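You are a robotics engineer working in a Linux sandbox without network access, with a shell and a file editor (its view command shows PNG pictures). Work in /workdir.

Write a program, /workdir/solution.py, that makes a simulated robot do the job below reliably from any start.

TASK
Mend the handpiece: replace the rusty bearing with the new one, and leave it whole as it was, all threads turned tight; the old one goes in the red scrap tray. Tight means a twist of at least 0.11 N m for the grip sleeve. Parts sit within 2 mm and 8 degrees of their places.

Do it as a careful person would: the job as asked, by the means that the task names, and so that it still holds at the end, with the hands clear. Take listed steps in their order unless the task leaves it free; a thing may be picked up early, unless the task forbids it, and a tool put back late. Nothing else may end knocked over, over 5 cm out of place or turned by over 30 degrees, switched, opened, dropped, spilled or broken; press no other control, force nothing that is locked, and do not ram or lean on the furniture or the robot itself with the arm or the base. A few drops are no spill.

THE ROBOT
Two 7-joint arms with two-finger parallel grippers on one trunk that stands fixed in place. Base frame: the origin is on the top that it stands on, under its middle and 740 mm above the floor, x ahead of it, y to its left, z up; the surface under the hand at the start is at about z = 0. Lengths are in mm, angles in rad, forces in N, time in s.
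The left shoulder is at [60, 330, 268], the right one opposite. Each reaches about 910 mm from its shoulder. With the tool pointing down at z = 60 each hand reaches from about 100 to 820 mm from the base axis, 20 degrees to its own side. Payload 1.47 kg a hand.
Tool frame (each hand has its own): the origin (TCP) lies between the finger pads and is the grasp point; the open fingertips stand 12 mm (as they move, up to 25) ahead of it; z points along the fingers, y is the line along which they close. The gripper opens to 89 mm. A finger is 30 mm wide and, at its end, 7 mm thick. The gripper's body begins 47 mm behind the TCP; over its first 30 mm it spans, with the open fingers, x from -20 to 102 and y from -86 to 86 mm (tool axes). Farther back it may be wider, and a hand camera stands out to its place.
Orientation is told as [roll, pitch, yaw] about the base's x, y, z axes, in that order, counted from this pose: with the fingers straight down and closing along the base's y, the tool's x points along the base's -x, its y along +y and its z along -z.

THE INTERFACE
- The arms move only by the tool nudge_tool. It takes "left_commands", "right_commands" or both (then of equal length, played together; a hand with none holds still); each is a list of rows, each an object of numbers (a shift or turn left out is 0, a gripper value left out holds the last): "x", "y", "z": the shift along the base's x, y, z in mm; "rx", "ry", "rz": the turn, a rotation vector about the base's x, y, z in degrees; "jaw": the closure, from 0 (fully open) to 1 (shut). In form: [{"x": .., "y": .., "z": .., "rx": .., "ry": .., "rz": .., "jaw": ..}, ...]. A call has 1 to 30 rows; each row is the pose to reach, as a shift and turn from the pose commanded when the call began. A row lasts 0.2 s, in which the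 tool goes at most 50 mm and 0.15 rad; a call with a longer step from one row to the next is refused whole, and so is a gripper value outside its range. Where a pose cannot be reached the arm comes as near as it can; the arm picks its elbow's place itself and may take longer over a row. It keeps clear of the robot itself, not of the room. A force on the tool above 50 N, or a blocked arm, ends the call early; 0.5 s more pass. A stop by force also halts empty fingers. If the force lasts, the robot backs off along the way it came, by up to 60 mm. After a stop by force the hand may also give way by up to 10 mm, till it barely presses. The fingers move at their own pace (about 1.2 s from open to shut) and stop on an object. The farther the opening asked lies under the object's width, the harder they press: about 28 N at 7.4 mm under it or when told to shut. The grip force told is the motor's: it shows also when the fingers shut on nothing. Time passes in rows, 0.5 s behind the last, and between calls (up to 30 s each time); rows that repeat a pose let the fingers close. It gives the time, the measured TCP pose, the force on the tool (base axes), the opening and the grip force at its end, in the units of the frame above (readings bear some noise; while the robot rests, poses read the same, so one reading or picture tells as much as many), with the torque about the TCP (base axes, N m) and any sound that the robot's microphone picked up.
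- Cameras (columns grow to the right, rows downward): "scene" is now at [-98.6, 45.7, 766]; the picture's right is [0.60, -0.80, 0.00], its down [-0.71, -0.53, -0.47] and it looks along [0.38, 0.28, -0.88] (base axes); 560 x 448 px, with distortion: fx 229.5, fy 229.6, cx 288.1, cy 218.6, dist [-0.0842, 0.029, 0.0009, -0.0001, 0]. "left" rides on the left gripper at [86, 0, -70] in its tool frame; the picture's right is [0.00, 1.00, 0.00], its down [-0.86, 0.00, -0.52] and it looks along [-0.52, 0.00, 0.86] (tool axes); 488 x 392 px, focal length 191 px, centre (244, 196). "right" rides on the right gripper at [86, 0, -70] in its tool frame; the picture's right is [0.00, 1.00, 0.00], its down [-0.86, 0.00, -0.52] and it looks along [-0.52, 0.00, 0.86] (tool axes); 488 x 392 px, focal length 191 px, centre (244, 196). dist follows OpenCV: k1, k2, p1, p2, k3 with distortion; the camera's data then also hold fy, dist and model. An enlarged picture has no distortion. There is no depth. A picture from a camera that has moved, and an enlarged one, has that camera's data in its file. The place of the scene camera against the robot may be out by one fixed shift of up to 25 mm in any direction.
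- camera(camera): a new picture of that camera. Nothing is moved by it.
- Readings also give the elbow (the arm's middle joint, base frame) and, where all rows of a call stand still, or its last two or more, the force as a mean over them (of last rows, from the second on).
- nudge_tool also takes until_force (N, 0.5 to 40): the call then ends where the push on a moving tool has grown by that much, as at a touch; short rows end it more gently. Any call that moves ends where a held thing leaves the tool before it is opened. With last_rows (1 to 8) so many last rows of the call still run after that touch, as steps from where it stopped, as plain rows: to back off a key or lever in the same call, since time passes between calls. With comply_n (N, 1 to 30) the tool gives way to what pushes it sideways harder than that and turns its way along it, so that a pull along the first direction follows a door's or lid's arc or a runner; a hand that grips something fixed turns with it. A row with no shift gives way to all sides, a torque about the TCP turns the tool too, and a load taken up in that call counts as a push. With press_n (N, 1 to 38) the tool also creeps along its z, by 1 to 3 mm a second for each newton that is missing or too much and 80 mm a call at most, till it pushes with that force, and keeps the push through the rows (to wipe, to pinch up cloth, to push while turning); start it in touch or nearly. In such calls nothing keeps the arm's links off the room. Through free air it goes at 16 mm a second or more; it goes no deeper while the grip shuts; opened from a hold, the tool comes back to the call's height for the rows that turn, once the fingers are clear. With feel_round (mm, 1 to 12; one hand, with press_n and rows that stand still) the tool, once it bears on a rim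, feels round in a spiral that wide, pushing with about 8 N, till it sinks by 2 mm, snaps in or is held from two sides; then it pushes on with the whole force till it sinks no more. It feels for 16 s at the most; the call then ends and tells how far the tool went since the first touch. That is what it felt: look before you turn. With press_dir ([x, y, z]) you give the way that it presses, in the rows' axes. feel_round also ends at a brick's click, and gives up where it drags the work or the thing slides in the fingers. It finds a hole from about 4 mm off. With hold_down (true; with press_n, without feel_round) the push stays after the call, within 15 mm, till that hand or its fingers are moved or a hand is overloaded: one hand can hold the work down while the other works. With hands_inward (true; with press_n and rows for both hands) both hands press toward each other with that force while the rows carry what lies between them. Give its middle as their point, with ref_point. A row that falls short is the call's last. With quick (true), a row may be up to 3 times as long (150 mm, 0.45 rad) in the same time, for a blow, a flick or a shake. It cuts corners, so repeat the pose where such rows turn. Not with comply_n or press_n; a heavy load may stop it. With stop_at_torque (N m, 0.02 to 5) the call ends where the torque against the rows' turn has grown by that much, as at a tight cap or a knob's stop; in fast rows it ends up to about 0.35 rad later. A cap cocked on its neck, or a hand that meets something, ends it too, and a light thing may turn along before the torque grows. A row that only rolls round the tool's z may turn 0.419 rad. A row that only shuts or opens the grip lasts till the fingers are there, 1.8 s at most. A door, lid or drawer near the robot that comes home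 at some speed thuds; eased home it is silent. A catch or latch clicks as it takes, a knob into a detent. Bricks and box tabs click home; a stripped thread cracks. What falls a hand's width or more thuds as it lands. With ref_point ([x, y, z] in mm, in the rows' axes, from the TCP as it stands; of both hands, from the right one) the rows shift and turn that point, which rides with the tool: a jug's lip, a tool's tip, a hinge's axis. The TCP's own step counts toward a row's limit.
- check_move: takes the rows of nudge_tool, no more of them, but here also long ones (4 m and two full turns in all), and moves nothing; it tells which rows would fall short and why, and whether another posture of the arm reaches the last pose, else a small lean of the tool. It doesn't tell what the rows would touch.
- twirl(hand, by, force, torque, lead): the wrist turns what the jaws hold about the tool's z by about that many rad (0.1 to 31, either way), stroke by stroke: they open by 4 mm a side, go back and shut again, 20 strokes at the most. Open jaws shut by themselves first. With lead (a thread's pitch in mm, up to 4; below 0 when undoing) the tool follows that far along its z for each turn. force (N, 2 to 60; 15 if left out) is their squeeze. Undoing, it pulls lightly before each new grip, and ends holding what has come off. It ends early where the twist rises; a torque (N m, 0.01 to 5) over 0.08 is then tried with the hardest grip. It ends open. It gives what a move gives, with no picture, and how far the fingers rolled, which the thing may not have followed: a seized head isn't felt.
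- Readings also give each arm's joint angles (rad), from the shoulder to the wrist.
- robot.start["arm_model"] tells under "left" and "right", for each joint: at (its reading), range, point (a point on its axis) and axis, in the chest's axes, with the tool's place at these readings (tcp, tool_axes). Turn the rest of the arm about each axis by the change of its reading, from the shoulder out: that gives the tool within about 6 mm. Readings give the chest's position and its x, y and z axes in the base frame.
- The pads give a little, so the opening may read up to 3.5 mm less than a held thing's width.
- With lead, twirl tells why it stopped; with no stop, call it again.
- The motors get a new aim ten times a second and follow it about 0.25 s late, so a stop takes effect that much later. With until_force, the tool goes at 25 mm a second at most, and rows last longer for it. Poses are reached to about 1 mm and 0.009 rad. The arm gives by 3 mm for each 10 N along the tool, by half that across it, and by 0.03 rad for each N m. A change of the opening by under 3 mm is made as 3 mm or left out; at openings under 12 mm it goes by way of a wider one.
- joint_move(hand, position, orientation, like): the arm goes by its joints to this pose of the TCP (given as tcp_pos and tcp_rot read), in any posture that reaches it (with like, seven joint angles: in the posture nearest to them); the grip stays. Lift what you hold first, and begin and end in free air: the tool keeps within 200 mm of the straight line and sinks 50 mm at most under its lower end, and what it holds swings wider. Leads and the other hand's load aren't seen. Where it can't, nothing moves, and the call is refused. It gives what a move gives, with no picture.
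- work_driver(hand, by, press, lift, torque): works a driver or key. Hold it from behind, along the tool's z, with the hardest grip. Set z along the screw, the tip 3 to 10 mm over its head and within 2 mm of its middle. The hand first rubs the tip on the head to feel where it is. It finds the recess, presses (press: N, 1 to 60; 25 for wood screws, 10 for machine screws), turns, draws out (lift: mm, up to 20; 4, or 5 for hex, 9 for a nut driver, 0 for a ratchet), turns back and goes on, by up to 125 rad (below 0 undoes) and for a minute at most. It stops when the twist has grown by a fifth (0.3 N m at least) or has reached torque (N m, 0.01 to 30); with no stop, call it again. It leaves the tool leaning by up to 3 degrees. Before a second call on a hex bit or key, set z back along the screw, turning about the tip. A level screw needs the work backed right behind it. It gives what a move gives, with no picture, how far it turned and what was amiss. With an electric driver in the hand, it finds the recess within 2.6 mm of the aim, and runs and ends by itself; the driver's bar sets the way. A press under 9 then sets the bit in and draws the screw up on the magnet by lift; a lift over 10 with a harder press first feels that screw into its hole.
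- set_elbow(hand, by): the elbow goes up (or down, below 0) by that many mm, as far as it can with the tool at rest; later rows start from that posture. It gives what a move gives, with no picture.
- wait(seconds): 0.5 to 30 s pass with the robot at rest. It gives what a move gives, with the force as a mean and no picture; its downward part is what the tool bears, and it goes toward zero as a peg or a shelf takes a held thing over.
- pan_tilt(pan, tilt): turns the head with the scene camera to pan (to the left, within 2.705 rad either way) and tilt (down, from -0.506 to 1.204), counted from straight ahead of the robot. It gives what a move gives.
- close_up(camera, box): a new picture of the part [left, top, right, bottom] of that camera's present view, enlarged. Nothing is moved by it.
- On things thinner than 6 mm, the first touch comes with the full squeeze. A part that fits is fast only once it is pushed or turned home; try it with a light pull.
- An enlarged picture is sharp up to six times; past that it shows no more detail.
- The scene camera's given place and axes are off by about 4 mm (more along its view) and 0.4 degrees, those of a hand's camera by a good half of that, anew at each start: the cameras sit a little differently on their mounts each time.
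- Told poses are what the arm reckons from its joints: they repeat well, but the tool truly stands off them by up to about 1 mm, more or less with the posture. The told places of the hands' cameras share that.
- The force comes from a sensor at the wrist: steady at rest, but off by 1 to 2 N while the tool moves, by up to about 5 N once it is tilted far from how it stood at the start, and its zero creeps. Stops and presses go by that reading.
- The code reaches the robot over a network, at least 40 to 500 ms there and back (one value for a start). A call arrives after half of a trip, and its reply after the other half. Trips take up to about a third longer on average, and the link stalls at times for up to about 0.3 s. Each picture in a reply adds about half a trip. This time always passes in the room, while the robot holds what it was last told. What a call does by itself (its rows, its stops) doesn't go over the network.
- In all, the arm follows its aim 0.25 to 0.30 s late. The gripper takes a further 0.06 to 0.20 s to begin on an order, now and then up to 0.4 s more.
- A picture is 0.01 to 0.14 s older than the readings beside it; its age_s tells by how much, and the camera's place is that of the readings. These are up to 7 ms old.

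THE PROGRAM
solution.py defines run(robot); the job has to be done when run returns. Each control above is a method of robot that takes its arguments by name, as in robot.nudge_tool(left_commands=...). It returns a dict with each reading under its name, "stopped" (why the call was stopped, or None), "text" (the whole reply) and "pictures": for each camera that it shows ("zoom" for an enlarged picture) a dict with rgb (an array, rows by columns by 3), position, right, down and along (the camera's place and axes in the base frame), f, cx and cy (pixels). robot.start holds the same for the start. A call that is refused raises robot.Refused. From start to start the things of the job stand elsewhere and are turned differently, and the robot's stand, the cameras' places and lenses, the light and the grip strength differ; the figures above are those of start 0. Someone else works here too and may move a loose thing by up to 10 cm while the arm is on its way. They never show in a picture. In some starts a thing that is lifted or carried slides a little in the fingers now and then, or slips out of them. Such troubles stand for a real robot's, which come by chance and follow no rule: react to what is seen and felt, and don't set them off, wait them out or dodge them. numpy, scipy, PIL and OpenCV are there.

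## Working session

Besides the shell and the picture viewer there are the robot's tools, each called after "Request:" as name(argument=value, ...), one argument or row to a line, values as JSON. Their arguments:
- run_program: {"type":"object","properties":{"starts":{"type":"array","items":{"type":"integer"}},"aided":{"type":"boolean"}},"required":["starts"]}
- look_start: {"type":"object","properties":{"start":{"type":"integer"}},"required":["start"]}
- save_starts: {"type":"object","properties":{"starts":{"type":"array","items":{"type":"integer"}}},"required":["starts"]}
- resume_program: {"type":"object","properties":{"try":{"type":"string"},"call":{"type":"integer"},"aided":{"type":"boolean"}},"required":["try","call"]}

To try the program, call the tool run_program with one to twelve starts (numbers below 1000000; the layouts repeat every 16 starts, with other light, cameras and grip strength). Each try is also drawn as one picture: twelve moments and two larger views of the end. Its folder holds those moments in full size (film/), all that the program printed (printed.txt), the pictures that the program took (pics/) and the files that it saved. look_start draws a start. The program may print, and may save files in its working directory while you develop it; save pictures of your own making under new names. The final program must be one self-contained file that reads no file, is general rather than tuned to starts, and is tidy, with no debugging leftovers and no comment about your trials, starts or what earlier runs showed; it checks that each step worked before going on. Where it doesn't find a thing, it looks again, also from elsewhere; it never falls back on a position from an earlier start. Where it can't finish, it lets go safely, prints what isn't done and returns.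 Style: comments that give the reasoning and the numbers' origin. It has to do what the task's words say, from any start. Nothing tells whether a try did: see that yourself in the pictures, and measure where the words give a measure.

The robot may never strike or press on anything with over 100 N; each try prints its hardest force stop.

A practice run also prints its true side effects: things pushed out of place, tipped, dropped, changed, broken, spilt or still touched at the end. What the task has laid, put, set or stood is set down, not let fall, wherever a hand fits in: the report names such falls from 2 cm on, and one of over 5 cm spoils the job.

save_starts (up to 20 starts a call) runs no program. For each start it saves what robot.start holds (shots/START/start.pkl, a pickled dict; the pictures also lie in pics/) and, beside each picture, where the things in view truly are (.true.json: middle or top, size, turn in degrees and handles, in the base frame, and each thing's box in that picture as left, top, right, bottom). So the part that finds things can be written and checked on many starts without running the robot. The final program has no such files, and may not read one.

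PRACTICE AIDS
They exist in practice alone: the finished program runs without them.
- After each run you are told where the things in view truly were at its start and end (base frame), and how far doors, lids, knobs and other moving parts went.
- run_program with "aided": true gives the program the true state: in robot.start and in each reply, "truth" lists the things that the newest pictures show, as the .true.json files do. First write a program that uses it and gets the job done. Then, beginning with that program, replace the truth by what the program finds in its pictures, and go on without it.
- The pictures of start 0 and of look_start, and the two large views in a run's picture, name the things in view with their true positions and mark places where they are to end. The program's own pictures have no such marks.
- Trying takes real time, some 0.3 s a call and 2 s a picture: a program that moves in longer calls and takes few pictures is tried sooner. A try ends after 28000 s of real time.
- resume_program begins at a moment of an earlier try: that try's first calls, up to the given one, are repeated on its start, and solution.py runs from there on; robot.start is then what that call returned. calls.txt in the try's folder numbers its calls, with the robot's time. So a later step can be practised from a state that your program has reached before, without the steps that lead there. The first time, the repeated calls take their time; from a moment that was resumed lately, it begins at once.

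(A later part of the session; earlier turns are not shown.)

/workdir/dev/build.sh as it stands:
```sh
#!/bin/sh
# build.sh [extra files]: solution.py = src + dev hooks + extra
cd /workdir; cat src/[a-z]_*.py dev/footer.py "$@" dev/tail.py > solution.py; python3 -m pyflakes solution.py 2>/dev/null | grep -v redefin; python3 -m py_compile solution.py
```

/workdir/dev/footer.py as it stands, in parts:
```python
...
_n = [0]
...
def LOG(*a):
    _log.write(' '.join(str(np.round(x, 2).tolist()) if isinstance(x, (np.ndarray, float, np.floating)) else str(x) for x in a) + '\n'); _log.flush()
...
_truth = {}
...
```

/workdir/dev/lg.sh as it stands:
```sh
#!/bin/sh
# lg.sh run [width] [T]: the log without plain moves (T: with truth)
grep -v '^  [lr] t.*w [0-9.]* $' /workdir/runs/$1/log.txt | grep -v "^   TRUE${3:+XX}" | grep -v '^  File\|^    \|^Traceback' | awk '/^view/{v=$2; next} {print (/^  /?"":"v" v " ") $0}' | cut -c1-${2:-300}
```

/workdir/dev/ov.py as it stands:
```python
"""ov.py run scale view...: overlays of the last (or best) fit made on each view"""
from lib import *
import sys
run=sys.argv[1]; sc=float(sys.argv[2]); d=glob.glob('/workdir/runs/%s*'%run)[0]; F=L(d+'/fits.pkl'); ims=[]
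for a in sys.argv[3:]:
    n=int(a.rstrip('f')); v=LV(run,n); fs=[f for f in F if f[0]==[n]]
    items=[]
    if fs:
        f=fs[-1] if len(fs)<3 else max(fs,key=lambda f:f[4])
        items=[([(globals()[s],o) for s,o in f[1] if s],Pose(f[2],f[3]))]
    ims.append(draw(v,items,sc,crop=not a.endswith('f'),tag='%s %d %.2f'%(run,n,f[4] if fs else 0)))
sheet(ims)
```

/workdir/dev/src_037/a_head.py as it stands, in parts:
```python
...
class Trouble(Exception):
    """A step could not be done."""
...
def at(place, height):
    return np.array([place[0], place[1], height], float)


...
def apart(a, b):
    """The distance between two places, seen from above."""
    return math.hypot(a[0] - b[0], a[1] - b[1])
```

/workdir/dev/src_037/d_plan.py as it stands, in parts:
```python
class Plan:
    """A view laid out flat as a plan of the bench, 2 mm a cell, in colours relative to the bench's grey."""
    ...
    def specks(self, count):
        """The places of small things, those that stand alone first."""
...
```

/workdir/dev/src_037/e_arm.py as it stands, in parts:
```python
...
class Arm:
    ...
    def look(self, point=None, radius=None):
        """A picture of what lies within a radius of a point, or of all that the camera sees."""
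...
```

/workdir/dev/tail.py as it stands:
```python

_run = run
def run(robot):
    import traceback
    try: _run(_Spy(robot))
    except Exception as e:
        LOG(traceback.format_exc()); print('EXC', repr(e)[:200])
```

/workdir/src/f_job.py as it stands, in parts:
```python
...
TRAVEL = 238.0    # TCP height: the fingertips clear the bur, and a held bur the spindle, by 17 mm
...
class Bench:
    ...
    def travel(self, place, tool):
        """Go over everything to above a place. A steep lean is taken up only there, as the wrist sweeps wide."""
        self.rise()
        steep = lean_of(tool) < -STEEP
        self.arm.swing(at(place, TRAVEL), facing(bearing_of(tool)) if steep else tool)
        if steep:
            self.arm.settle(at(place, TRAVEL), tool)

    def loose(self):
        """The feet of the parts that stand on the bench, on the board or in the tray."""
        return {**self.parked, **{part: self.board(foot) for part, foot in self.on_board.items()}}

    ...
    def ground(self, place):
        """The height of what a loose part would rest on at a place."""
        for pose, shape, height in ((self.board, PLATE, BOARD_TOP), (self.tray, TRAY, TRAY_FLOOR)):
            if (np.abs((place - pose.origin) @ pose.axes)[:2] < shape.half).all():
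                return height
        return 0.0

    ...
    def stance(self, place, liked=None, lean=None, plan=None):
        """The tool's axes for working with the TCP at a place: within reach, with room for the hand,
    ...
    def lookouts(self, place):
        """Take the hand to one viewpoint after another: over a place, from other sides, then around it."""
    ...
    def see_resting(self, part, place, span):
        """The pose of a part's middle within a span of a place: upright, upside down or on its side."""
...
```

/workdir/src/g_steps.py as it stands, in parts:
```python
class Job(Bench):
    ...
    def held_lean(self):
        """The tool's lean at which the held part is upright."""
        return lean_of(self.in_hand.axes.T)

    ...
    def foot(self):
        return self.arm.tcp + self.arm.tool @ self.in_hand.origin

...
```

```bash
cd /workdir; dev/lg.sh 039_start0 260 T | cut -c1-260 | awk 'NR<75'; grep -n "stopped\|leaflet" runs/039_start0/log.txt | cut -c1-330 | head -20
```

```text
   TRUE new bearing [158, 237, 21] tilt 0; trimming bur [265, 172, 169] tilt 0; grip sleeve [265, 172, 118] tilt 0; dust cap [265, 172, 156] tilt 0; scrap [225, 88, 4] tilt None; red scrap tray [225, 88, 10] tilt 0; parts board [177, 218, 13] tilt 0; yellow lo
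v #### state 10 call 0 take off the bur
v ==== step remove bur 5
v stance [198.07, 220.54, 70.0] -0.61 0.0 11.3
v stance [265.01, 172.14, 120.0] 0.0 -0.0 30.0
v1 axis [-0.02, -0.29, -0.0] 0.68
v1 stance [264.99, 171.85, 120.0] 0.0 -0.0 30.0
v2 height bur [-0.02, -0.03, 143.07] 0.67
   TRUE trimming bur [265, 172, 169] tilt 1
   TRUE trimming bur [265, 172, 171] tilt 1
v2 ease 0.0 202.5:0.1(0) 204.4:0.0(0)
   TRUE trimming bur [265, 172, 190] tilt 1
   TRUE trimming bur [264, 172, 202] tilt 0
v2 stance [198.07, 220.54, 70.0] -0.61 -0.0 11.58
   TRUE trimming bur [264, 172, 204] tilt 0
   TRUE trimming bur [198, 221, 204] tilt 1
v2 @@@@ dropping bur
   TRUE trimming bur [198, 218, 204] tilt 4
   TRUE trimming bur [167, 208, 20] tilt 109
  l t66 c18 [211.6, 241.0, 238.2] b-73 tilt [-16.0, -76.0] F [0.1, -0.2, -0.1] q137 [0.8, -0.3, -0.5] w 14.8 heard: thud
v2 TROUBLE dev drop
v3 ==== step remove bur 4
v4 stance [198.07, 220.54, 70.0] -0.61 0.0 11.58
v5 board again [178.07, 216.54, 0.0] 0.82
v6 board fits [0.14, 0.19, 0.75, 0.21]
v7 standing bur [189.56, 219.72, 10.0] [-7.52, -0.78, 0.0] 0.09
v9 resting bur [177.7, 380.84, 0.0] [174.43, 409.94, 1.06] [-0.0, -1.0, 0.05] 0.6 [0.39, 0.3, 0.17, 0.52, 0.26, 0.38, 0.39, 0.31, 0.21, 0.6, 0.22, 0.34]
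v10 resting bur [207.7, 258.84, 0.0] [214.17, 233.3, 13.58] [0.16, -0.99, 0.05] 0.43 [0.23, 0.15, 0.24, 0.38, 0.24, 0.18, 0.28, 0.15, 0.26, 0.43, 0.29, 0.19]
v11 resting bur [147.7, 200.84, 0.0] [168.99, 210.4, 11.33] [-0.91, -0.41, 0.05] 0.48 [0.24, 0.29, 0.19, 0.4, 0.33, 0.16, 0.32, 0.48, 0.18, 0.33, 0.34, 0.15]
v12 resting bur [159.7, 380.84, 0.0] [174.3, 398.77, 1.57] [-0.01, -1.0, 0.05] 0.45 [0.38, 0.34, 0.19, 0.24, 0.13, 0.31, 0.38, 0.32, 0.21, 0.45, 0.12, 0.32]
v13 resting bur [187.7, 264.84, 0.0] [180.68, 264.33, 2.72] [-0.99, -0.15, 0.05] 0.29 [0.27, 0.24, 0.12, 0.18, 0.26, 0.18, 0.29, 0.23, 0.14, 0.18, 0.2, 0.19]
v14 resting bur [93.7, 382.84, 0.0] [90.34, 384.2, 2.34] [0.3, -0.95, 0.04] 0.39 [0.29, 0.2, 0.12, 0.35, 0.37, 0.27, 0.33, 0.3, 0.12, 0.39, 0.38, 0.27]
v14 stance [174.43, 409.94, 238.0] -0.31 0.04 26.29
v15 resting bur [174.43, 409.94, 1.06] [169.37, 403.43, 2.05] [0.94, 0.33, 0.05] 0.45 [0.32, 0.45, 0.16, 0.12, 0.1, 0.16, 0.35, 0.38, 0.21, 0.18, 0.17, 0.15]
v17 resting bur [83.58, 380.86, 0.0] [65.93, 380.13, 1.71] [0.94, -0.33, 0.05] 0.48 [0.37, 0.07, 0.2, 0.47, 0.48, 0.48, 0.43, 0.09, 0.16, 0.4, 0.48, 0.48]
v18 resting bur [183.58, 384.86, 0.0] [215.56, 382.97, 0.93] [-1.0, -0.06, 0.05] 0.28 [0.27, 0.16, 0.05, 0.06, 0.06, 0.18, 0.28, 0.16, 0.07, 0.04, 0.07, 0.21]
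v19 resting bur [203.58, 264.86, 0.0] [211.15, 246.39, 1.55] [-0.13, 0.99, 0.05] 0.55 [0.48, 0.46, 0.2, 0.55, 0.3, 0.21, 0.49, 0.33, 0.16, 0.5, 0.28, 0.22]
v20 resting bur [41.58, 266.86, 0.0] [55.63, 280.76, 3.05] [0.99, 0.16, 0.05] 0.42 [0.42, 0.36, 0.1, 0.08, 0.1, 0.3, 0.39, 0.38, 0.1, 0.09, 0.1, 0.26]
v21 resting bur [101.58, 380.86, 0.0] [115.95, 358.21, 3.63] [0.38, -0.93, 0.05] 0.53 [0.35, 0.16, 0.25, 0.48, 0.5, 0.38, 0.32, 0.13, 0.2, 0.45, 0.53, 0.44]
v22 resting bur [143.58, 196.86, 0.0] [166.54, 209.62, 11.19] [-0.91, -0.42, 0.05] 0.52 [0.34, 0.49, 0.28, 0.41, 0.32, 0.18, 0.39, 0.52, 0.24, 0.43, 0.26, 0.28]
v22 stance [211.15, 246.39, 238.0] 0.0 0.0 30.0
v23 resting bur [211.15, 246.39, 1.55] [212.56, 238.13, 2.78] [0.15, -0.99, 0.05] 0.49 [0.1, 0.13, 0.16, 0.48, 0.27, 0.11, 0.09, 0.11, 0.21, 0.49, 0.27, 0.09]
v25 resting bur [486.47, 312.02, 0.0] [488.97, 313.5, 2.33] [0.07, -1.0, 0.05] 0.36 [0.14, 0.23, 0.27, 0.34, 0.19, 0.07, 0.13, 0.28, 0.3, 0.36, 0.19, 0.11]
v26 resting bur [486.47, 294.02, 0.0] [489.96, 270.59, 1.32] [-0.01, 1.0, 0.05] 0.36 [0.3, 0.17, 0.22, 0.36, 0.2, 0.17, 0.26, 0.33, 0.22, 0.33, 0.18, 0.1]
v27 resting bur [274.47, 222.02, 0.0] [277.24, 199.75, 3.42] [0.02, -1.0, 0.05] 0.34 [0.21, 0.2, 0.28, 0.32, 0.21, 0.19, 0.21, 0.21, 0.25, 0.34, 0.22, 0.2]
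v28 resting bur [486.47, 276.02, 0.0] [505.66, 284.53, 1.44] [-0.86, -0.51, 0.05] 0.63 [0.33, 0.6, 0.21, 0.35, 0.2, 0.12, 0.23, 0.63, 0.26, 0.32, 0.19, 0.08]
v29 resting bur [486.47, 248.02, 0.0] [500.37, 239.32, 2.0] [0.1, 0.99, 0.05] 0.43 [0.15, 0.06, 0.22, 0.43, 0.23, 0.12, 0.19, 0.07, 0.21, 0.33, 0.24, 0.09]
v30 resting bur [298.47, 148.02, 0.0] [296.59, 172.2, 3.51] [0.02, 1.0, 0.05] 0.5 [0.38, 0.22, 0.24, 0.5, 0.18, 0.26, 0.29, 0.25, 0.31, 0.49, 0.22, 0.29]
v30 stance [505.66, 284.53, 238.0] 0.0 0.0 -43.47
v31 resting bur [505.66, 284.53, 1.44] [498.77, 277.12, 2.74] [0.06, -1.0, 0.05] 0.4 [0.19, 0.12, 0.05, 0.18, 0.17, 0.23, 0.16, 0.06, 0.23, 0.4, 0.35, 0.14]
v33 resting bur [336.5, 381.1, 0.0] [356.81, 384.49, 1.67] [-0.99, 0.12, 0.04] 0.34 [0.31, 0.21, 0.22, 0.29, 0.16, 0.34, 0.25, 0.22, 0.24, 0.27, 0.11, 0.23]
v34 resting bur [286.5, 381.1, 0.0] [254.56, 383.17, 0.93] [1.0, -0.07, 0.05] 0.34 [0.34, 0.24, 0.06, 0.1, 0.22, 0.22, 0.32, 0.24, 0.08, 0.09, 0.22, 0.23]
v35 resting bur [304.5, 381.1, 0.0] [288.59, 384.66, 3.13] [-1.0, -0.01, 0.05] 0.31 [0.27, 0.25, 0.09, 0.12, 0.19, 0.13, 0.31, 0.2, 0.09, 0.1, 0.19, 0.23]
v36 resting bur [352.5, 437.1, 0.0] [352.22, 435.34, 2.32] [0.05, 1.0, 0.05] 0.33 [0.21, 0.21, 0.18, 0.33, 0.23, 0.15, 0.24, 0.24, 0.29, 0.29, 0.26, 0.15]
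v37 resting bur [212.5, 261.1, 0.0] [180.12, 261.08, 3.89] [-0.99, -0.15, 0.05] 0.68 [0.6, 0.41, 0.25, 0.32, 0.28, 0.24, 0.68, 0.34, 0.25, 0.37, 0.34, 0.2]
v38 resting bur [386.5, 383.1, 0.0] [357.11, 384.13, 3.75] [-1.0, 0.09, 0.05] 0.33 [0.31, 0.21, 0.17, 0.13, 0.09, 0.27, 0.33, 0.2, 0.14, 0.1, 0.07, 0.27]
v38 stance [180.12, 261.08, 238.0] -0.31 0.04 25.11
v39 resting bur [180.12, 261.08, 3.89] [172.22, 262.37, 2.04] [0.99, 0.14, 0.05] 0.28 [0.28, 0.22, 0.18, 0.15, 0.06, 0.07, 0.27, 0.23, 0.11, 0.11, 0.05, 0.1]
v41 resting bur [147.3, 172.4, 0.0] [139.33, 204.99, 10.9] [0.13, -0.99, 0.05] 0.66 [0.55, 0.31, 0.18, 0.64, 0.37, 0.2, 0.58, 0.34, 0.26, 0.66, 0.41, 0.17]
v42 resting bur [261.3, 226.4, 0.0] [252.01, 200.11, 1.14] [0.21, 0.98, 0.04] 0.38 [0.26, 0.16, 0.38, 0.38, 0.37, 0.17, 0.28, 0.17, 0.25, 0.27, 0.25, 0.25]
v43 resting bur [135.3, 242.4, 0.0] [138.06, 223.85, 3.25] [0.15, -0.99, 0.05] 0.66 [0.16, 0.27, 0.23, 0.65, 0.38, 0.15, 0.21, 0.27, 0.18, 0.66, 0.4, 0.12]
v44 resting bur [-50.7, 268.4, 0.0] [-81.49, 278.37, 0.98] [0.96, 0.28, 0.04] 0.52 [0.52, 0.22, 0.23, 0.33, 0.32, 0.24, 0.35, 0.14, 0.19, 0.34, 0.39, 0.23]
v45 resting bur [171.3, 78.4, 0.0] [197.24, 61.82, 0.98] [-0.95, 0.31, 0.05] 0.63 [0.41, 0.23, 0.56, 0.52, 0.26, 0.63, 0.49, 0.28, 0.54, 0.56, 0.32, 0.45]
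v46 resting bur [189.3, 176.4, 0.0] [186.5, 177.59, 2.53] [-0.99, -0.15, 0.05] 0.6 [0.57, 0.34, 0.15, 0.13, 0.12, 0.17, 0.6, 0.35, 0.12, 0.1, 0.1, 0.15]
v46 stance [139.33, 204.99, 238.0] -0.31 0.0 29.24
v47 resting bur [139.33, 204.99, 10.9] [138.71, 212.94, 2.03] [0.15, -0.99, 0.05] 0.49 [0.33, 0.3, 0.13, 0.46, 0.37, 0.18, 0.43, 0.44, 0.14, 0.49, 0.36, 0.15]
   TRUE lower articulator frame [300, -270, 14] tilt 0
v49 resting bur [40.44, 27.1, 0.0] [54.54, -3.73, 0.98] [0.26, 0.96, 0.04] 0.47 [0.27, 0.13, 0.3, 0.47, 0.43, 0.46, 0.24, 0.12, 0.16, 0.44, 0.42, 0.44]
v50 resting bur [152.44, 171.1, 0.0] [175.99, 177.03, 3.48] [0.99, 0.1, 0.05] 0.36 [0.36, 0.27, 0.22, 0.34, 0.28, 0.18, 0.36, 0.34, 0.27, 0.32, 0.31, 0.17]
v51 resting bur [48.44, -22.9, 0.0] [28.58, -41.53, 1.18] [0.87, 0.49, 0.05] 0.63 [0.36, 0.63, 0.51, 0.51, 0.43, 0.13, 0.38, 0.57, 0.47, 0.48, 0.45, 0.19]
v52 resting bur [266.44, -30.9, 0.0] [278.74, -55.47, 3.53] [0.2, -0.98, 0.05] 0.63 [0.44, 0.37, 0.23, 0.29, 0.28, 0.37, 0.35, 0.25, 0.16, 0.63, 0.63, 0.32]
v53 resting bur [146.44, 205.1, 0.0] [164.21, 213.42, 11.5] [-0.8, -0.6, 0.05] 0.53 [0.27, 0.26, 0.26, 0.35, 0.29, 0.13, 0.23, 0.53, 0.44, 0.35, 0.32, 0.13]
v54 resting bur [170.44, 171.1, 0.0] [184.09, 178.51, 3.03] [0.99, 0.1, 0.05] 0.36 [0.36, 0.27, 0.14, 0.16, 0.14, 0.22, 0.33, 0.34, 0.14, 0.15, 0.27, 0.17]
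v54 stance [28.58, -41.53, 238.0] 0.46 0.0 -50.29
1:   TRUE new bearing [158, 237, 21] tilt 0; trimming bur [265, 172, 169] tilt 0; grip sleeve [265, 172, 118] tilt 0; dust cap [265, 172, 156] tilt 0; scrap [225, 88, 4] tilt None; red scrap tray [225, 88, 10] tilt 0; parts board [177, 218, 13] tilt 0; yellow lower cast [249, -57, 17] tilt 0; handpiece leaflet [584, 172, 133] ti
253:   TRUE handpiece leaflet [633, 168, 133] tilt 0; articulator leaflet [629, -270, 133] tilt 0
256:   TRUE handpiece leaflet [649, 166, 133] tilt 0
277:   TRUE handpiece leaflet [650, 166, 133] tilt 0
278:  l t270 c168 [591.9, 253.9, 130.9] b-90 tilt [0.0, 0.0] F [-0.1, -0.3, 1.6] q137 [0.2, -0.0, -1.4] w 16.0 stops so far: 1, the hardest at 50 N | stopped in row 6 (left hand): the force on the tool passed its limit at 50 N (the readings are from after the stop); the commanded pose is now the measured one
279:TROUBLE the hand was stopped on its way to [591. 254.  60.]
```

View /workdir/runs/039_start0/film.png

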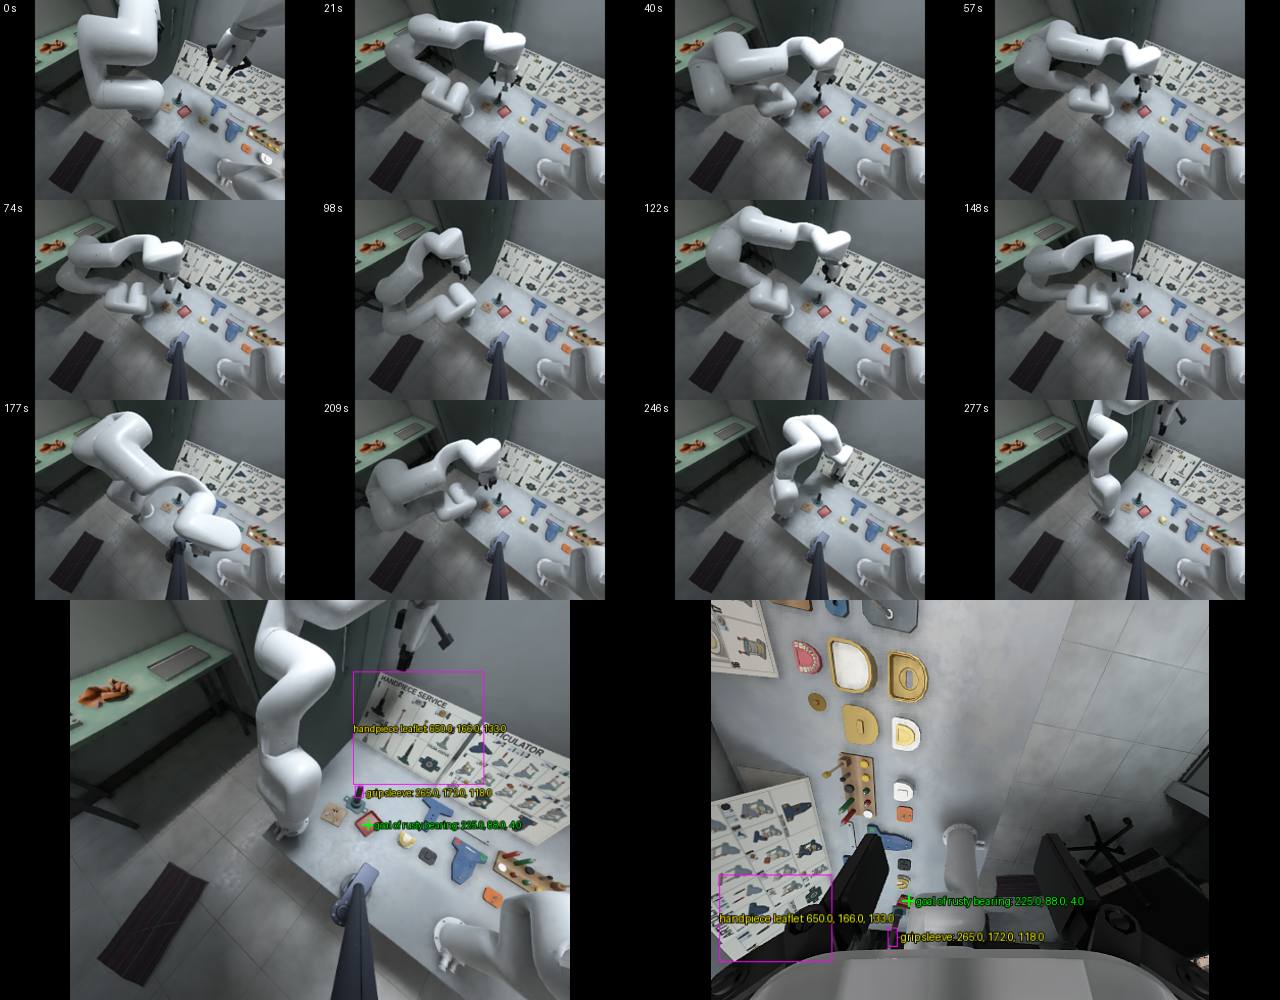

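```bash
cd /workdir; ./py dev/ov.py 039_start0 1.3 8 11 22 53 11f 9f 37f 41f
```

```text
(no output)
```

View /workdir/pics/m.png

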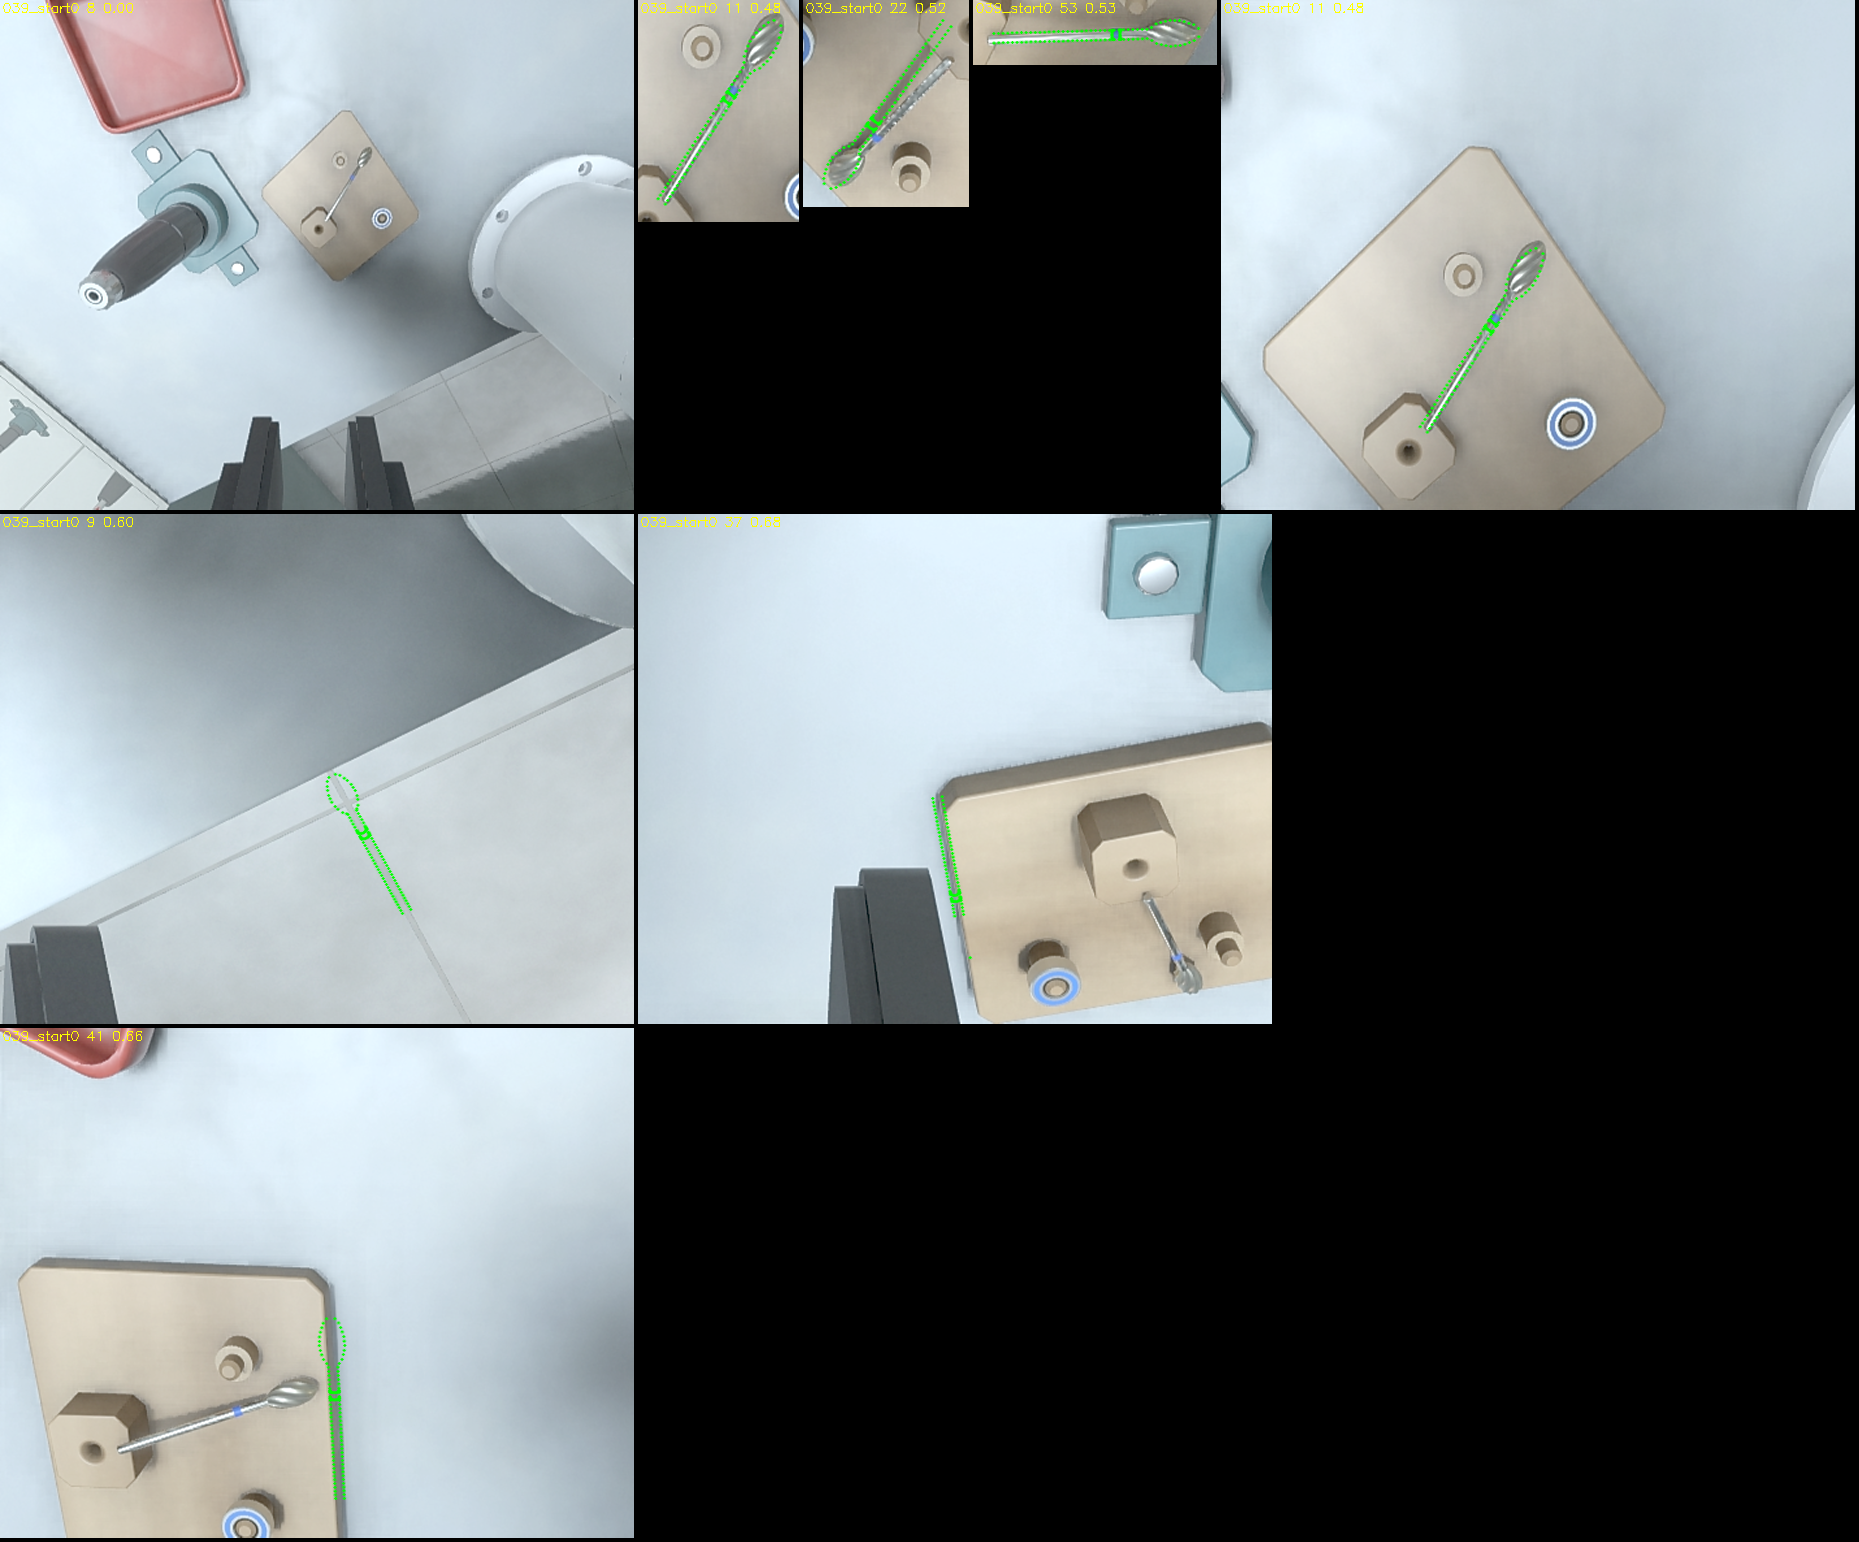

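```bash
cd /workdir; cat > dev/drop.py <<'E'

# ---- dev: let go of parts in mid air at random moments ----
import random as _rnd
_DROP = dict(p=0.14, most=1, parts=None)
_dropped = {}; _job = []; _rng = _rnd.Random()
_ji4 = Job.__init__
def _ji5(self, robot):
    _ji4(self, robot); _job.append(self); _rng.seed(_DROP.get('seed', 0) + int(1e3 * self.arms[0].lens.sum() + 10 * self.arms[0].tcp.sum() + np.sum(robot.start['pictures']['left']['rgb'] if 'left' in robot.start['pictures'] else 0)))
Job.__init__ = _ji5
_play = Arm.play
def _pl(self, poses, opening=None, loaded=False, **options):
    j = _job[0]; p = j.held
    if p and opening is None and not loaded and not options and _dropped.get(p.name, 0) < _DROP['most'] and abs(j.held_lean()) < 0.5 \
            and (_DROP['parts'] is None or p.name in _DROP['parts']) and j.foot()[2] > (165 if apart(self.aim, j.axis) < 20 else 30) and _rng.random() < _DROP['p'] * (1 + len(poses) / 6):
        _dropped[p.name] = _dropped.get(p.name, 0) + 1
        k = _rng.randrange(len(poses))
        if k: _play(self, poses[:k])
        LOG('@@@@ dropping', p.name, j.foot())
        _play(self, poses[k:k + 3], p.width + 8, loaded=True)
        _play(self, [(self.aim, self.aim_tool)], 0, loaded=True)
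        return False
    return _play(self, poses, opening, loaded, **options)
Arm.play = _pl
E
cat > dev/cheat.py <<'E'

# ---- dev: search by the truth, and gather pictures ----
_TN = {'bur': 'trimming bur', 'collar': 'brass collar'}
_data = []
def _sf(self, part, place):
    name = _TN.get(part.name, part.name); _truth.pop(name, None)
    for n, spot in enumerate(self.lookouts(place)):
        view = self.arm.look(spot, 190)
        if name not in _truth: continue
        c, tilt = _truth[name]; c = np.array(c, float)
        LOG('@@ landed', part.name, c, 'tilt', tilt, 'from', place, 'dist', apart(c, place), 'axis', apart(c, self.axis), 'ground', self.ground(c))
        if c[2] < -20: break
        rec = dict(part=part.name, true=c, tilt=tilt, wide=view.id, spot=spot, axis=self.axis, board=(self.board.origin, self.board.axes), tray=(self.tray.origin, self.tray.axes), loose={p.name: f for p, f in self.loose().items()}, back=self.back, specks=[])
        for s in Plan(view, spot, 170, 5).specks(7):
            rec['specks'].append((s, self.arm.look(at(s, 6), 0.9 * part.shape.height + 16).id))
        found = self.see_resting(part, c, 5); rec['near'] = _n[0]
        self.travel(found.origin, self.stance(at(found.origin, TRAVEL)))
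        found = self.see_resting(part, c, 5); rec['over'] = _n[0]
        _data.append(rec); _pk.dump(_data, open('data.pkl', 'wb'))
        return found
    raise Trouble('gone')
Job.search_for = _sf
E
dev/build.sh dev/drop.py dev/cheat.py
```

```text
(no output)
```

Request:
run_program(
  starts=[0,9,4,2,13,6],
  aided=true,
)

```text
start 0: the program ran to its end; ended at 223 s after 210 calls; force stops 5, the hardest at 143 N; side effects: none; picture: runs/040_start0/film.png
truly, at the start (base frame, mm): new bearing middle [158.0, 237.0, 21.0], turned -82.0 degrees; trimming bur middle [265.0, 172.0, 169.0], turned -90.0 degrees; grip sleeve middle [265.0, 172.0, 118.0], turned -90.0 degrees; dust cap middle [265.0, 172.0, 156.0], turned -90.0 degrees; scrap top [225.0, 88.0, 4.0], turned -18.0 degrees; red scrap tray middle [225.0, 88.0, 10.0], turned -18.0 degrees; yellow lower cast middle [249.0, -57.0, 17.0], turned -90.0 degrees; handpiece leaflet middle [584.0, 172.0, 133.0], turned -90.0 degrees
truly, at the end (base frame, mm): new bearing middle [158.0, 237.0, 21.0], turned -82.0 degrees; trimming bur middle [219.0, 195.0, 11.0], turned 70.0 degrees; grip sleeve middle [265.0, 172.0, 118.0], turned -90.0 degrees; dust cap middle [265.0, 172.0, 156.0], turned -90.0 degrees; scrap top [225.0, 88.0, 4.0], turned -18.0 degrees; parts board middle [177.0, 218.0, 13.0], turned -82.0 degrees; red scrap tray middle [225.0, 88.0, 10.0], turned -18.0 degrees
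Stopped: the hand was stopped on its way to [221. 182.  70.]. Not done: take off the bur; take off the dust cap; take off the grip sleeve; take off the collar; take off the rusty bearing; fit the new bearing; fit the collar; fit the grip sleeve; fit the dust cap; fit the bur.

start 9: the program ran to its end; ended at 349 s after 217 calls; force stops 0; side effects: none; picture: runs/040_start9/film.png
truly, at the start (base frame, mm): trimming bur middle [165.0, 172.0, 169.0], turned -90.0 degrees; grip sleeve middle [165.0, 172.0, 118.0], turned -90.0 degrees; dust cap middle [165.0, 172.0, 156.0], turned -90.0 degrees; scrap top [223.0, 96.0, 4.0], turned -143.0 degrees; handpiece leaflet middle [507.0, 167.0, 133.0], turned -90.0 degrees; red scrap tray middle [223.0, 96.0, 10.0], turned -143.0 degrees; upper articulator frame middle [303.0, -100.0, 10.0], turned -90.0 degrees; yellow lower cast middle [149.0, -57.0, 17.0], turned -90.0 degrees
truly, at the end (base frame, mm): 
Stopped: gone. Not done: take off the dust cap; take off the grip sleeve; take off the collar; take off the rusty bearing; fit the new bearing; fit the collar; fit the grip sleeve; fit the dust cap; fit the bur.

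start 4: the program ran to its end; ended at 279 s after 182 calls; force stops 0; side effects: none; picture: runs/040_start4/film.png
truly, at the start (base frame, mm): grip sleeve middle [215.0, 422.0, 118.0], turned -90.0 degrees; dust cap middle [215.0, 422.0, 156.0], turned -90.0 degrees; scrap top [106.0, 592.0, 4.0], turned 3.0 degrees; lower articulator frame middle [250.0, -20.0, 14.0], turned -90.0 degrees; red post middle [364.0, -136.0, 50.0], turned -90.0 degrees; articulator leaflet middle [579.0, -20.0, 133.0], turned -90.0 degrees; upper articulator frame middle [353.0, 150.0, 10.0], turned -90.0 degrees; cross bar middle [385.0, -20.0, 4.0], turned -90.0 degrees
truly, at the end (base frame, mm): new bearing middle [304.0, 490.0, 21.0], turned -104.0 degrees; trimming bur middle [300.0, 440.0, 12.0], turned 82.0 degrees; grip sleeve middle [215.0, 422.0, 118.0], turned -90.0 degrees; dust cap middle [215.0, 422.0, 156.0], turned -90.0 degrees; scrap top [106.0, 592.0, 4.0], turned 3.0 degrees; handpiece leaflet middle [534.0, 422.0, 133.0], turned -90.0 degrees; parts board middle [314.0, 465.0, 13.0], turned -104.0 degrees; flask clamp middle [245.0, -685.0, 103.0], turned -90.0 degrees
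Stopped: the fingers do not come down beside the bur. Not done: take off the bur; take off the dust cap; take off the grip sleeve; take off the collar; take off the rusty bearing; fit the new bearing; fit the collar; fit the grip sleeve; fit the dust cap; fit the bur.

start 2: the program ran to its end; ended at 1990 s after 929 calls; force stops 2, the hardest at 120 N; side effects: hp rusty was dropped, not set down; picture: runs/040_start2/film.png
truly, at the start (base frame, mm): new bearing middle [291.0, 329.0, 21.0], turned -75.0 degrees; trimming bur middle [265.0, 172.0, 169.0], turned -90.0 degrees; grip sleeve middle [265.0, 172.0, 118.0], turned -90.0 degrees; dust cap middle [265.0, 172.0, 156.0], turned -90.0 degrees; scrap top [350.0, 180.0, 4.0], turned -91.0 degrees; handpiece leaflet middle [584.0, 172.0, 133.0], turned -90.0 degrees; upper articulator frame middle [403.0, -100.0, 10.0], turned -90.0 degrees; yellow lower cast middle [249.0, -57.0, 17.0], turned -90.0 degrees; red scrap tray middle [350.0, 180.0, 10.0], turned -91.0 degrees; parts board middle [312.0, 312.0, 13.0], turned -75.0 degrees
truly, at the end (base frame, mm): 
Stopped: gone. Not done: fit the new bearing; fit the collar; fit the grip sleeve; fit the dust cap; fit the bur.

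start 13: the program ran to its end; ended at 160 s after 122 calls; force stops 0; side effects: hp bur on the floor; picture: runs/040_start13/film.png
truly, at the start (base frame, mm): trimming bur middle [265.0, 222.0, 169.0], turned -90.0 degrees; grip sleeve middle [265.0, 222.0, 118.0], turned -90.0 degrees; dust cap middle [265.0, 222.0, 156.0], turned -90.0 degrees; scrap top [351.0, 201.0, 4.0], turned -133.0 degrees; parts board middle [310.0, 336.0, 13.0], turned -105.0 degrees; yellow lower cast middle [249.0, -7.0, 17.0], turned -90.0 degrees
truly, at the end (base frame, mm): new bearing middle [300.0, 362.0, 21.0], turned -105.0 degrees; trimming bur middle [677.0, 1428.0, -738.0], turned 85.0 degrees; grip sleeve middle [265.0, 222.0, 118.0], turned -90.0 degrees; dust cap middle [265.0, 222.0, 156.0], turned -90.0 degrees; scrap top [351.0, 201.0, 4.0], turned -133.0 degrees; parts board middle [310.0, 336.0, 13.0], turned -105.0 degrees; red scrap tray middle [351.0, 201.0, 10.0], turned -133.0 degrees; handpiece leaflet middle [584.0, 222.0, 133.0], turned -90.0 degrees
Stopped: gone. Not done: take off the bur; take off the dust cap; take off the grip sleeve; take off the collar; take off the rusty bearing; fit the new bearing; fit the collar; fit the grip sleeve; fit the dust cap; fit the bur.

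start 6: the program ran to its end; ended at 262 s after 198 calls; force stops 2, the hardest at 77 N; side effects: hp bur is still touched; picture: runs/040_start6/film.png
truly, at the start (base frame, mm): new bearing middle [311.0, 246.0, 21.0], turned -69.0 degrees; trimming bur middle [265.0, 172.0, 169.0], turned -90.0 degrees; grip sleeve middle [265.0, 172.0, 118.0], turned -90.0 degrees; dust cap middle [265.0, 172.0, 156.0], turned -90.0 degrees; scrap top [214.0, 94.0, 4.0], turned 42.0 degrees; handpiece leaflet middle [609.0, 172.0, 133.0], turned -88.0 degrees; upper articulator frame middle [403.0, -100.0, 10.0], turned -90.0 degrees; yellow lower cast middle [249.0, -57.0, 17.0], turned -90.0 degrees; parts board middle [334.0, 232.0, 13.0], turned -69.0 degrees; articulator leaflet middle [629.0, -270.0, 133.0], turned -90.0 degrees
truly, at the end (base frame, mm): new bearing middle [314.0, 249.0, 21.0], turned -70.0 degrees; trimming bur middle [368.0, 239.0, 478.0], turned -49.0 degrees; grip sleeve middle [265.0, 172.0, 118.0], turned -90.0 degrees; dust cap middle [265.0, 172.0, 156.0], turned -90.0 degrees; scrap top [214.0, 94.0, 4.0], turned 42.0 degrees; parts board middle [337.0, 234.0, 13.0], turned -70.0 degrees; handpiece leaflet middle [609.0, 172.0, 133.0], turned -88.0 degrees
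Stopped: the fingers do not come down beside the bur. Not done: take off the bur; take off the dust cap; take off the grip sleeve; take off the collar; take off the rusty bearing; fit the new bearing; fit the collar; fit the grip sleeve; fit the dust cap; fit the bur.
```

```bash
cd /workdir; for s in 0 9 4 2 13 6; do echo "=== $s"; grep -h "^@@\|^TROUBLE\|passed its limit\|^tips\|blocked\|out of reach" runs/040_start$s/log.txt | sed 's/tilt \[.*w / w /' | cut -c1-200 | head -42; done
```

```text
=== 0
@@@@ dropping bur [253.33, 180.05, 178.0]
TROUBLE the hand was stopped on its way to [198. 221. 238.]
@@ landed bur [219.0, 195.0, 11.0] tilt 85 from [220.3, 204.2, 0.0] dist 9.29 axis 51.19 ground 0.0
  l t96 c78 [220.4, 182.4, 114.5] b-82  w the measured one
TROUBLE the hand was stopped on its way to [220. 182.  70.]
@@ landed bur [219.0, 195.0, 11.0] tilt 85 from [217.63, 199.87, 0.0] dist 5.06 axis 51.19 ground 0.0
  l t127 c111 [221.0, 181.6, 114.7] b-81  w the measured one
TROUBLE the hand was stopped on its way to [221. 182.  70.]
@@ landed bur [219.0, 195.0, 11.0] tilt 85 from [217.87, 199.74, 0.0] dist 4.87 axis 51.19 ground 0.0
  l t157 c142 [220.7, 182.5, 114.6] b-82  w the measured one
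TROUBLE the hand was stopped on its way to [220. 182.  70.]
@@ landed bur [219.0, 195.0, 11.0] tilt 85 from [217.77, 199.76, 0.0] dist 4.92 axis 51.19 ground 0.0
  l t187 c173 [220.4, 182.3, 114.4] b-81  w the measured one
TROUBLE the hand was stopped on its way to [220. 182.  70.]
@@ landed bur [219.0, 195.0, 11.0] tilt 85 from [217.71, 199.81, 0.0] dist 4.98 axis 51.19 ground 0.0
  l t219 c206 [219.9, 181.7, 114.6] b-82  w the measured one
TROUBLE the hand was stopped on its way to [221. 182.  70.]
=== 9
@@@@ dropping dust cap [271.48, 213.41, 212.09]
TROUBLE the hand was stopped on its way to [272. 214. 238.]
TROUBLE gone
TROUBLE gone
TROUBLE gone
TROUBLE gone
TROUBLE gone
=== 4
@@@@ dropping bur [252.51, 437.11, 178.0]
TROUBLE the hand was stopped on its way to [327. 459. 238.]
@@ landed bur [297.0, 438.0, 12.0] tilt 88 from [307.1, 454.1, 0.0] dist 19.01 axis 83.7 ground 10.0
TROUBLE the fingers do not come down beside the bur
@@ landed bur [298.0, 438.0, 12.0] tilt 88 from [299.06, 438.22, 0.0] dist 1.08 axis 84.69 ground 10.0
TROUBLE the fingers do not come down beside the bur
@@ landed bur [299.0, 439.0, 12.0] tilt 88 from [297.32, 438.18, 0.0] dist 1.87 axis 85.86 ground 10.0
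TROUBLE the fingers do not come down beside the bur
@@ landed bur [299.0, 439.0, 12.0] tilt 88 from [300.74, 439.68, 0.0] dist 1.87 axis 85.86 ground 10.0
TROUBLE the fingers do not come down beside the bur
@@ landed bur [299.0, 440.0, 12.0] tilt 88 from [299.12, 439.66, 0.0] dist 0.36 axis 86.06 ground 10.0
TROUBLE the fingers do not come down beside the bur
=== 2
@@@@ dropping bur [330.91, 317.43, 40.8]
TROUBLE the hand was stopped on its way to [331. 317.  41.]
@@@@ dropping dust cap [202.11, 32.17, 212.3]
TROUBLE the hand was stopped on its way to [202.  32. 238.]
@@ landed dust cap [203.0, 43.0, 6.0] tilt 90 from [202.3, 32.1, 0.0] dist 10.92 axis 143.45 ground 0.0
tips 0.1
TROUBLE the fingers closed to 9.9 mm on the dust cap
@@ landed dust cap [203.0, 42.0, 6.0] tilt 90 from [205.37, 43.61, 0.0] dist 2.87 axis 144.35 ground 0.0
tips -0.1
@@ landed dust cap [408.0, 84.0, 5.0] tilt 180 from [410.0, 84.0, 0.0] dist 2.0 axis 168.29 ground 0.0
tips 0.1
@@ landed dust cap [341.0, 8.0, 7.0] tilt 127 from [328.0, 2.0, 0.0] dist 14.32 axis 181.23 ground 0.0
tips 0.2
TROUBLE the fingers closed to 9.9 mm on the dust cap
@@ landed dust cap [340.0, 7.0, 6.0] tilt 90 from [341.02, 5.26, 0.0] dist 2.01 axis 181.72 ground 0.0
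tips 0.1
@@ landed dust cap [387.0, 16.0, 5.0] tilt 0 from [392.0, 20.0, 0.0] dist 6.4 axis 198.5 ground 0.0
tips 0.1
@@ landed dust cap [440.0, 265.0, 6.0] tilt 90 from [436.0, 258.0, 0.0] dist 8.06 axis 198.13 ground 0.0
tips 0.2
TROUBLE the fingers closed to 14.7 mm on the dust cap
@@ landed dust cap [441.0, 263.0, 6.0] tilt 90 from [443.46, 264.37, 0.0] dist 2.82 axis 198.09 ground 0.0
tips 0.1
TROUBLE the fingers closed to 14.7 mm on the dust cap
@@ landed dust cap [442.0, 262.0, 6.0] tilt 90 from [444.51, 262.49, 0.0] dist 2.56 axis 198.53 ground 0.0
tips 0.0
@@ landed dust cap [439.0, 129.0, 5.0] tilt 0 from [440.0, 134.0, 0.0] dist 5.1 axis 179.52 ground 0.0
@@@@ dropping grip sleeve [264.5, 172.3, 176.0]
TROUBLE the grip sleeve is no longer in the fingers
@@ landed grip sleeve [265.0, 172.0, 121.0] tilt 0 from [283.8, 32.2, 0.0] dist 141.06 axis 0.34 ground 0.0
  l t957 c483 [270.2, 168.4, 114.3] b90  w the measured one
TROUBLE the hand was stopped on its way to [270. 168.  60.]
TROUBLE the grip sleeve does not come off its thread
@@@@ dropping collar [264.66, 172.45, 194.6]
TROUBLE the collar is no longer in the fingers
@@ landed collar [265.0, 172.0, 133.0] tilt 0 from [172.5, -81.8, 0.0] dist 270.13 axis 0.15 ground 0.0
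  l t1445 c612 [273.5, 171.9, 114.0] b-26  w the measured one
TROUBLE the hand was stopped on its way to [273. 172.  60.]
@@@@ dropping rusty bearing [352.72, 186.0, 218.66]
TROUBLE the hand was stopped on its way to [348. 180. 238.]
@@ landed rusty bearing [327.0, 200.0, 7.0] tilt 180 from [347.5, 179.8, 0.0] dist 28.78 axis 68.14 ground 4.0
@@@@ dropping new bearing [290.16, 329.33, 102.4]
=== 13
@@@@ dropping bur [295.43, 261.32, 177.2]
TROUBLE the hand was stopped on its way to [325. 335. 238.]
@@ landed bur [677.0, 1428.0, -738.0] tilt 88 from [325.0, 335.1, 0.0] dist 1148.19 axis 1274.41 ground 0.0
TROUBLE gone
@@ landed bur [677.0, 1428.0, -738.0] tilt 88 from [325.0, 335.1, 0.0] dist 1148.19 axis 1274.41 ground 0.0
TROUBLE gone
@@ landed bur [677.0, 1428.0, -738.0] tilt 88 from [325.0, 335.1, 0.0] dist 1148.19 axis 1274.41 ground 0.0
TROUBLE gone
@@ landed bur [677.0, 1428.0, -738.0] tilt 88 from [325.0, 335.1, 0.0] dist 1148.19 axis 1274.41 ground 0.0
TROUBLE gone
@@ landed bur [677.0, 1428.0, -738.0] tilt 88 from [325.0, 335.1, 0.0] dist 1148.19 axis 1274.41 ground 0.0
TROUBLE gone
=== 6
@@@@ dropping bur [264.58, 173.07, 176.2]
TROUBLE the bur is no longer in the fingers
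@@ landed bur [265.0, 172.0, 169.0] tilt 0 from [350.8, 237.2, 0.0] dist 107.76 axis 0.31 ground 0.0
  l t108 c77 [296.4, 167.1, 91.4] b11  w the measured one
TROUBLE the hand was stopped on its way to [288. 171.  60.]
@@ landed bur [297.0, 185.0, 315.0] tilt 3 from [270.8, 167.73, 0.0] dist 31.38 axis 34.3 ground 0.0
  l t140 c105 [297.5, 202.4, 114.3] b-91  w the measured one
TROUBLE the hand was stopped on its way to [297. 203.  60.]
@@ landed bur [321.0, 205.0, 315.0] tilt 4 from [297.06, 185.12, 0.0] dist 31.12 axis 64.75 ground 10.0
tips 0.2
TROUBLE the fingers closed to 0.0 mm on the bur
@@ landed bur [349.0, 230.0, 315.0] tilt 5 from [327.23, 207.4, 0.0] dist 31.38 axis 101.82 ground 10.0
TROUBLE the fingers do not come down beside the bur
@@ landed bur [368.0, 255.0, 315.0] tilt 4 from [348.72, 230.73, 0.0] dist 31.0 axis 132.02 ground 10.0
TROUBLE the fingers do not come down beside the bur
```

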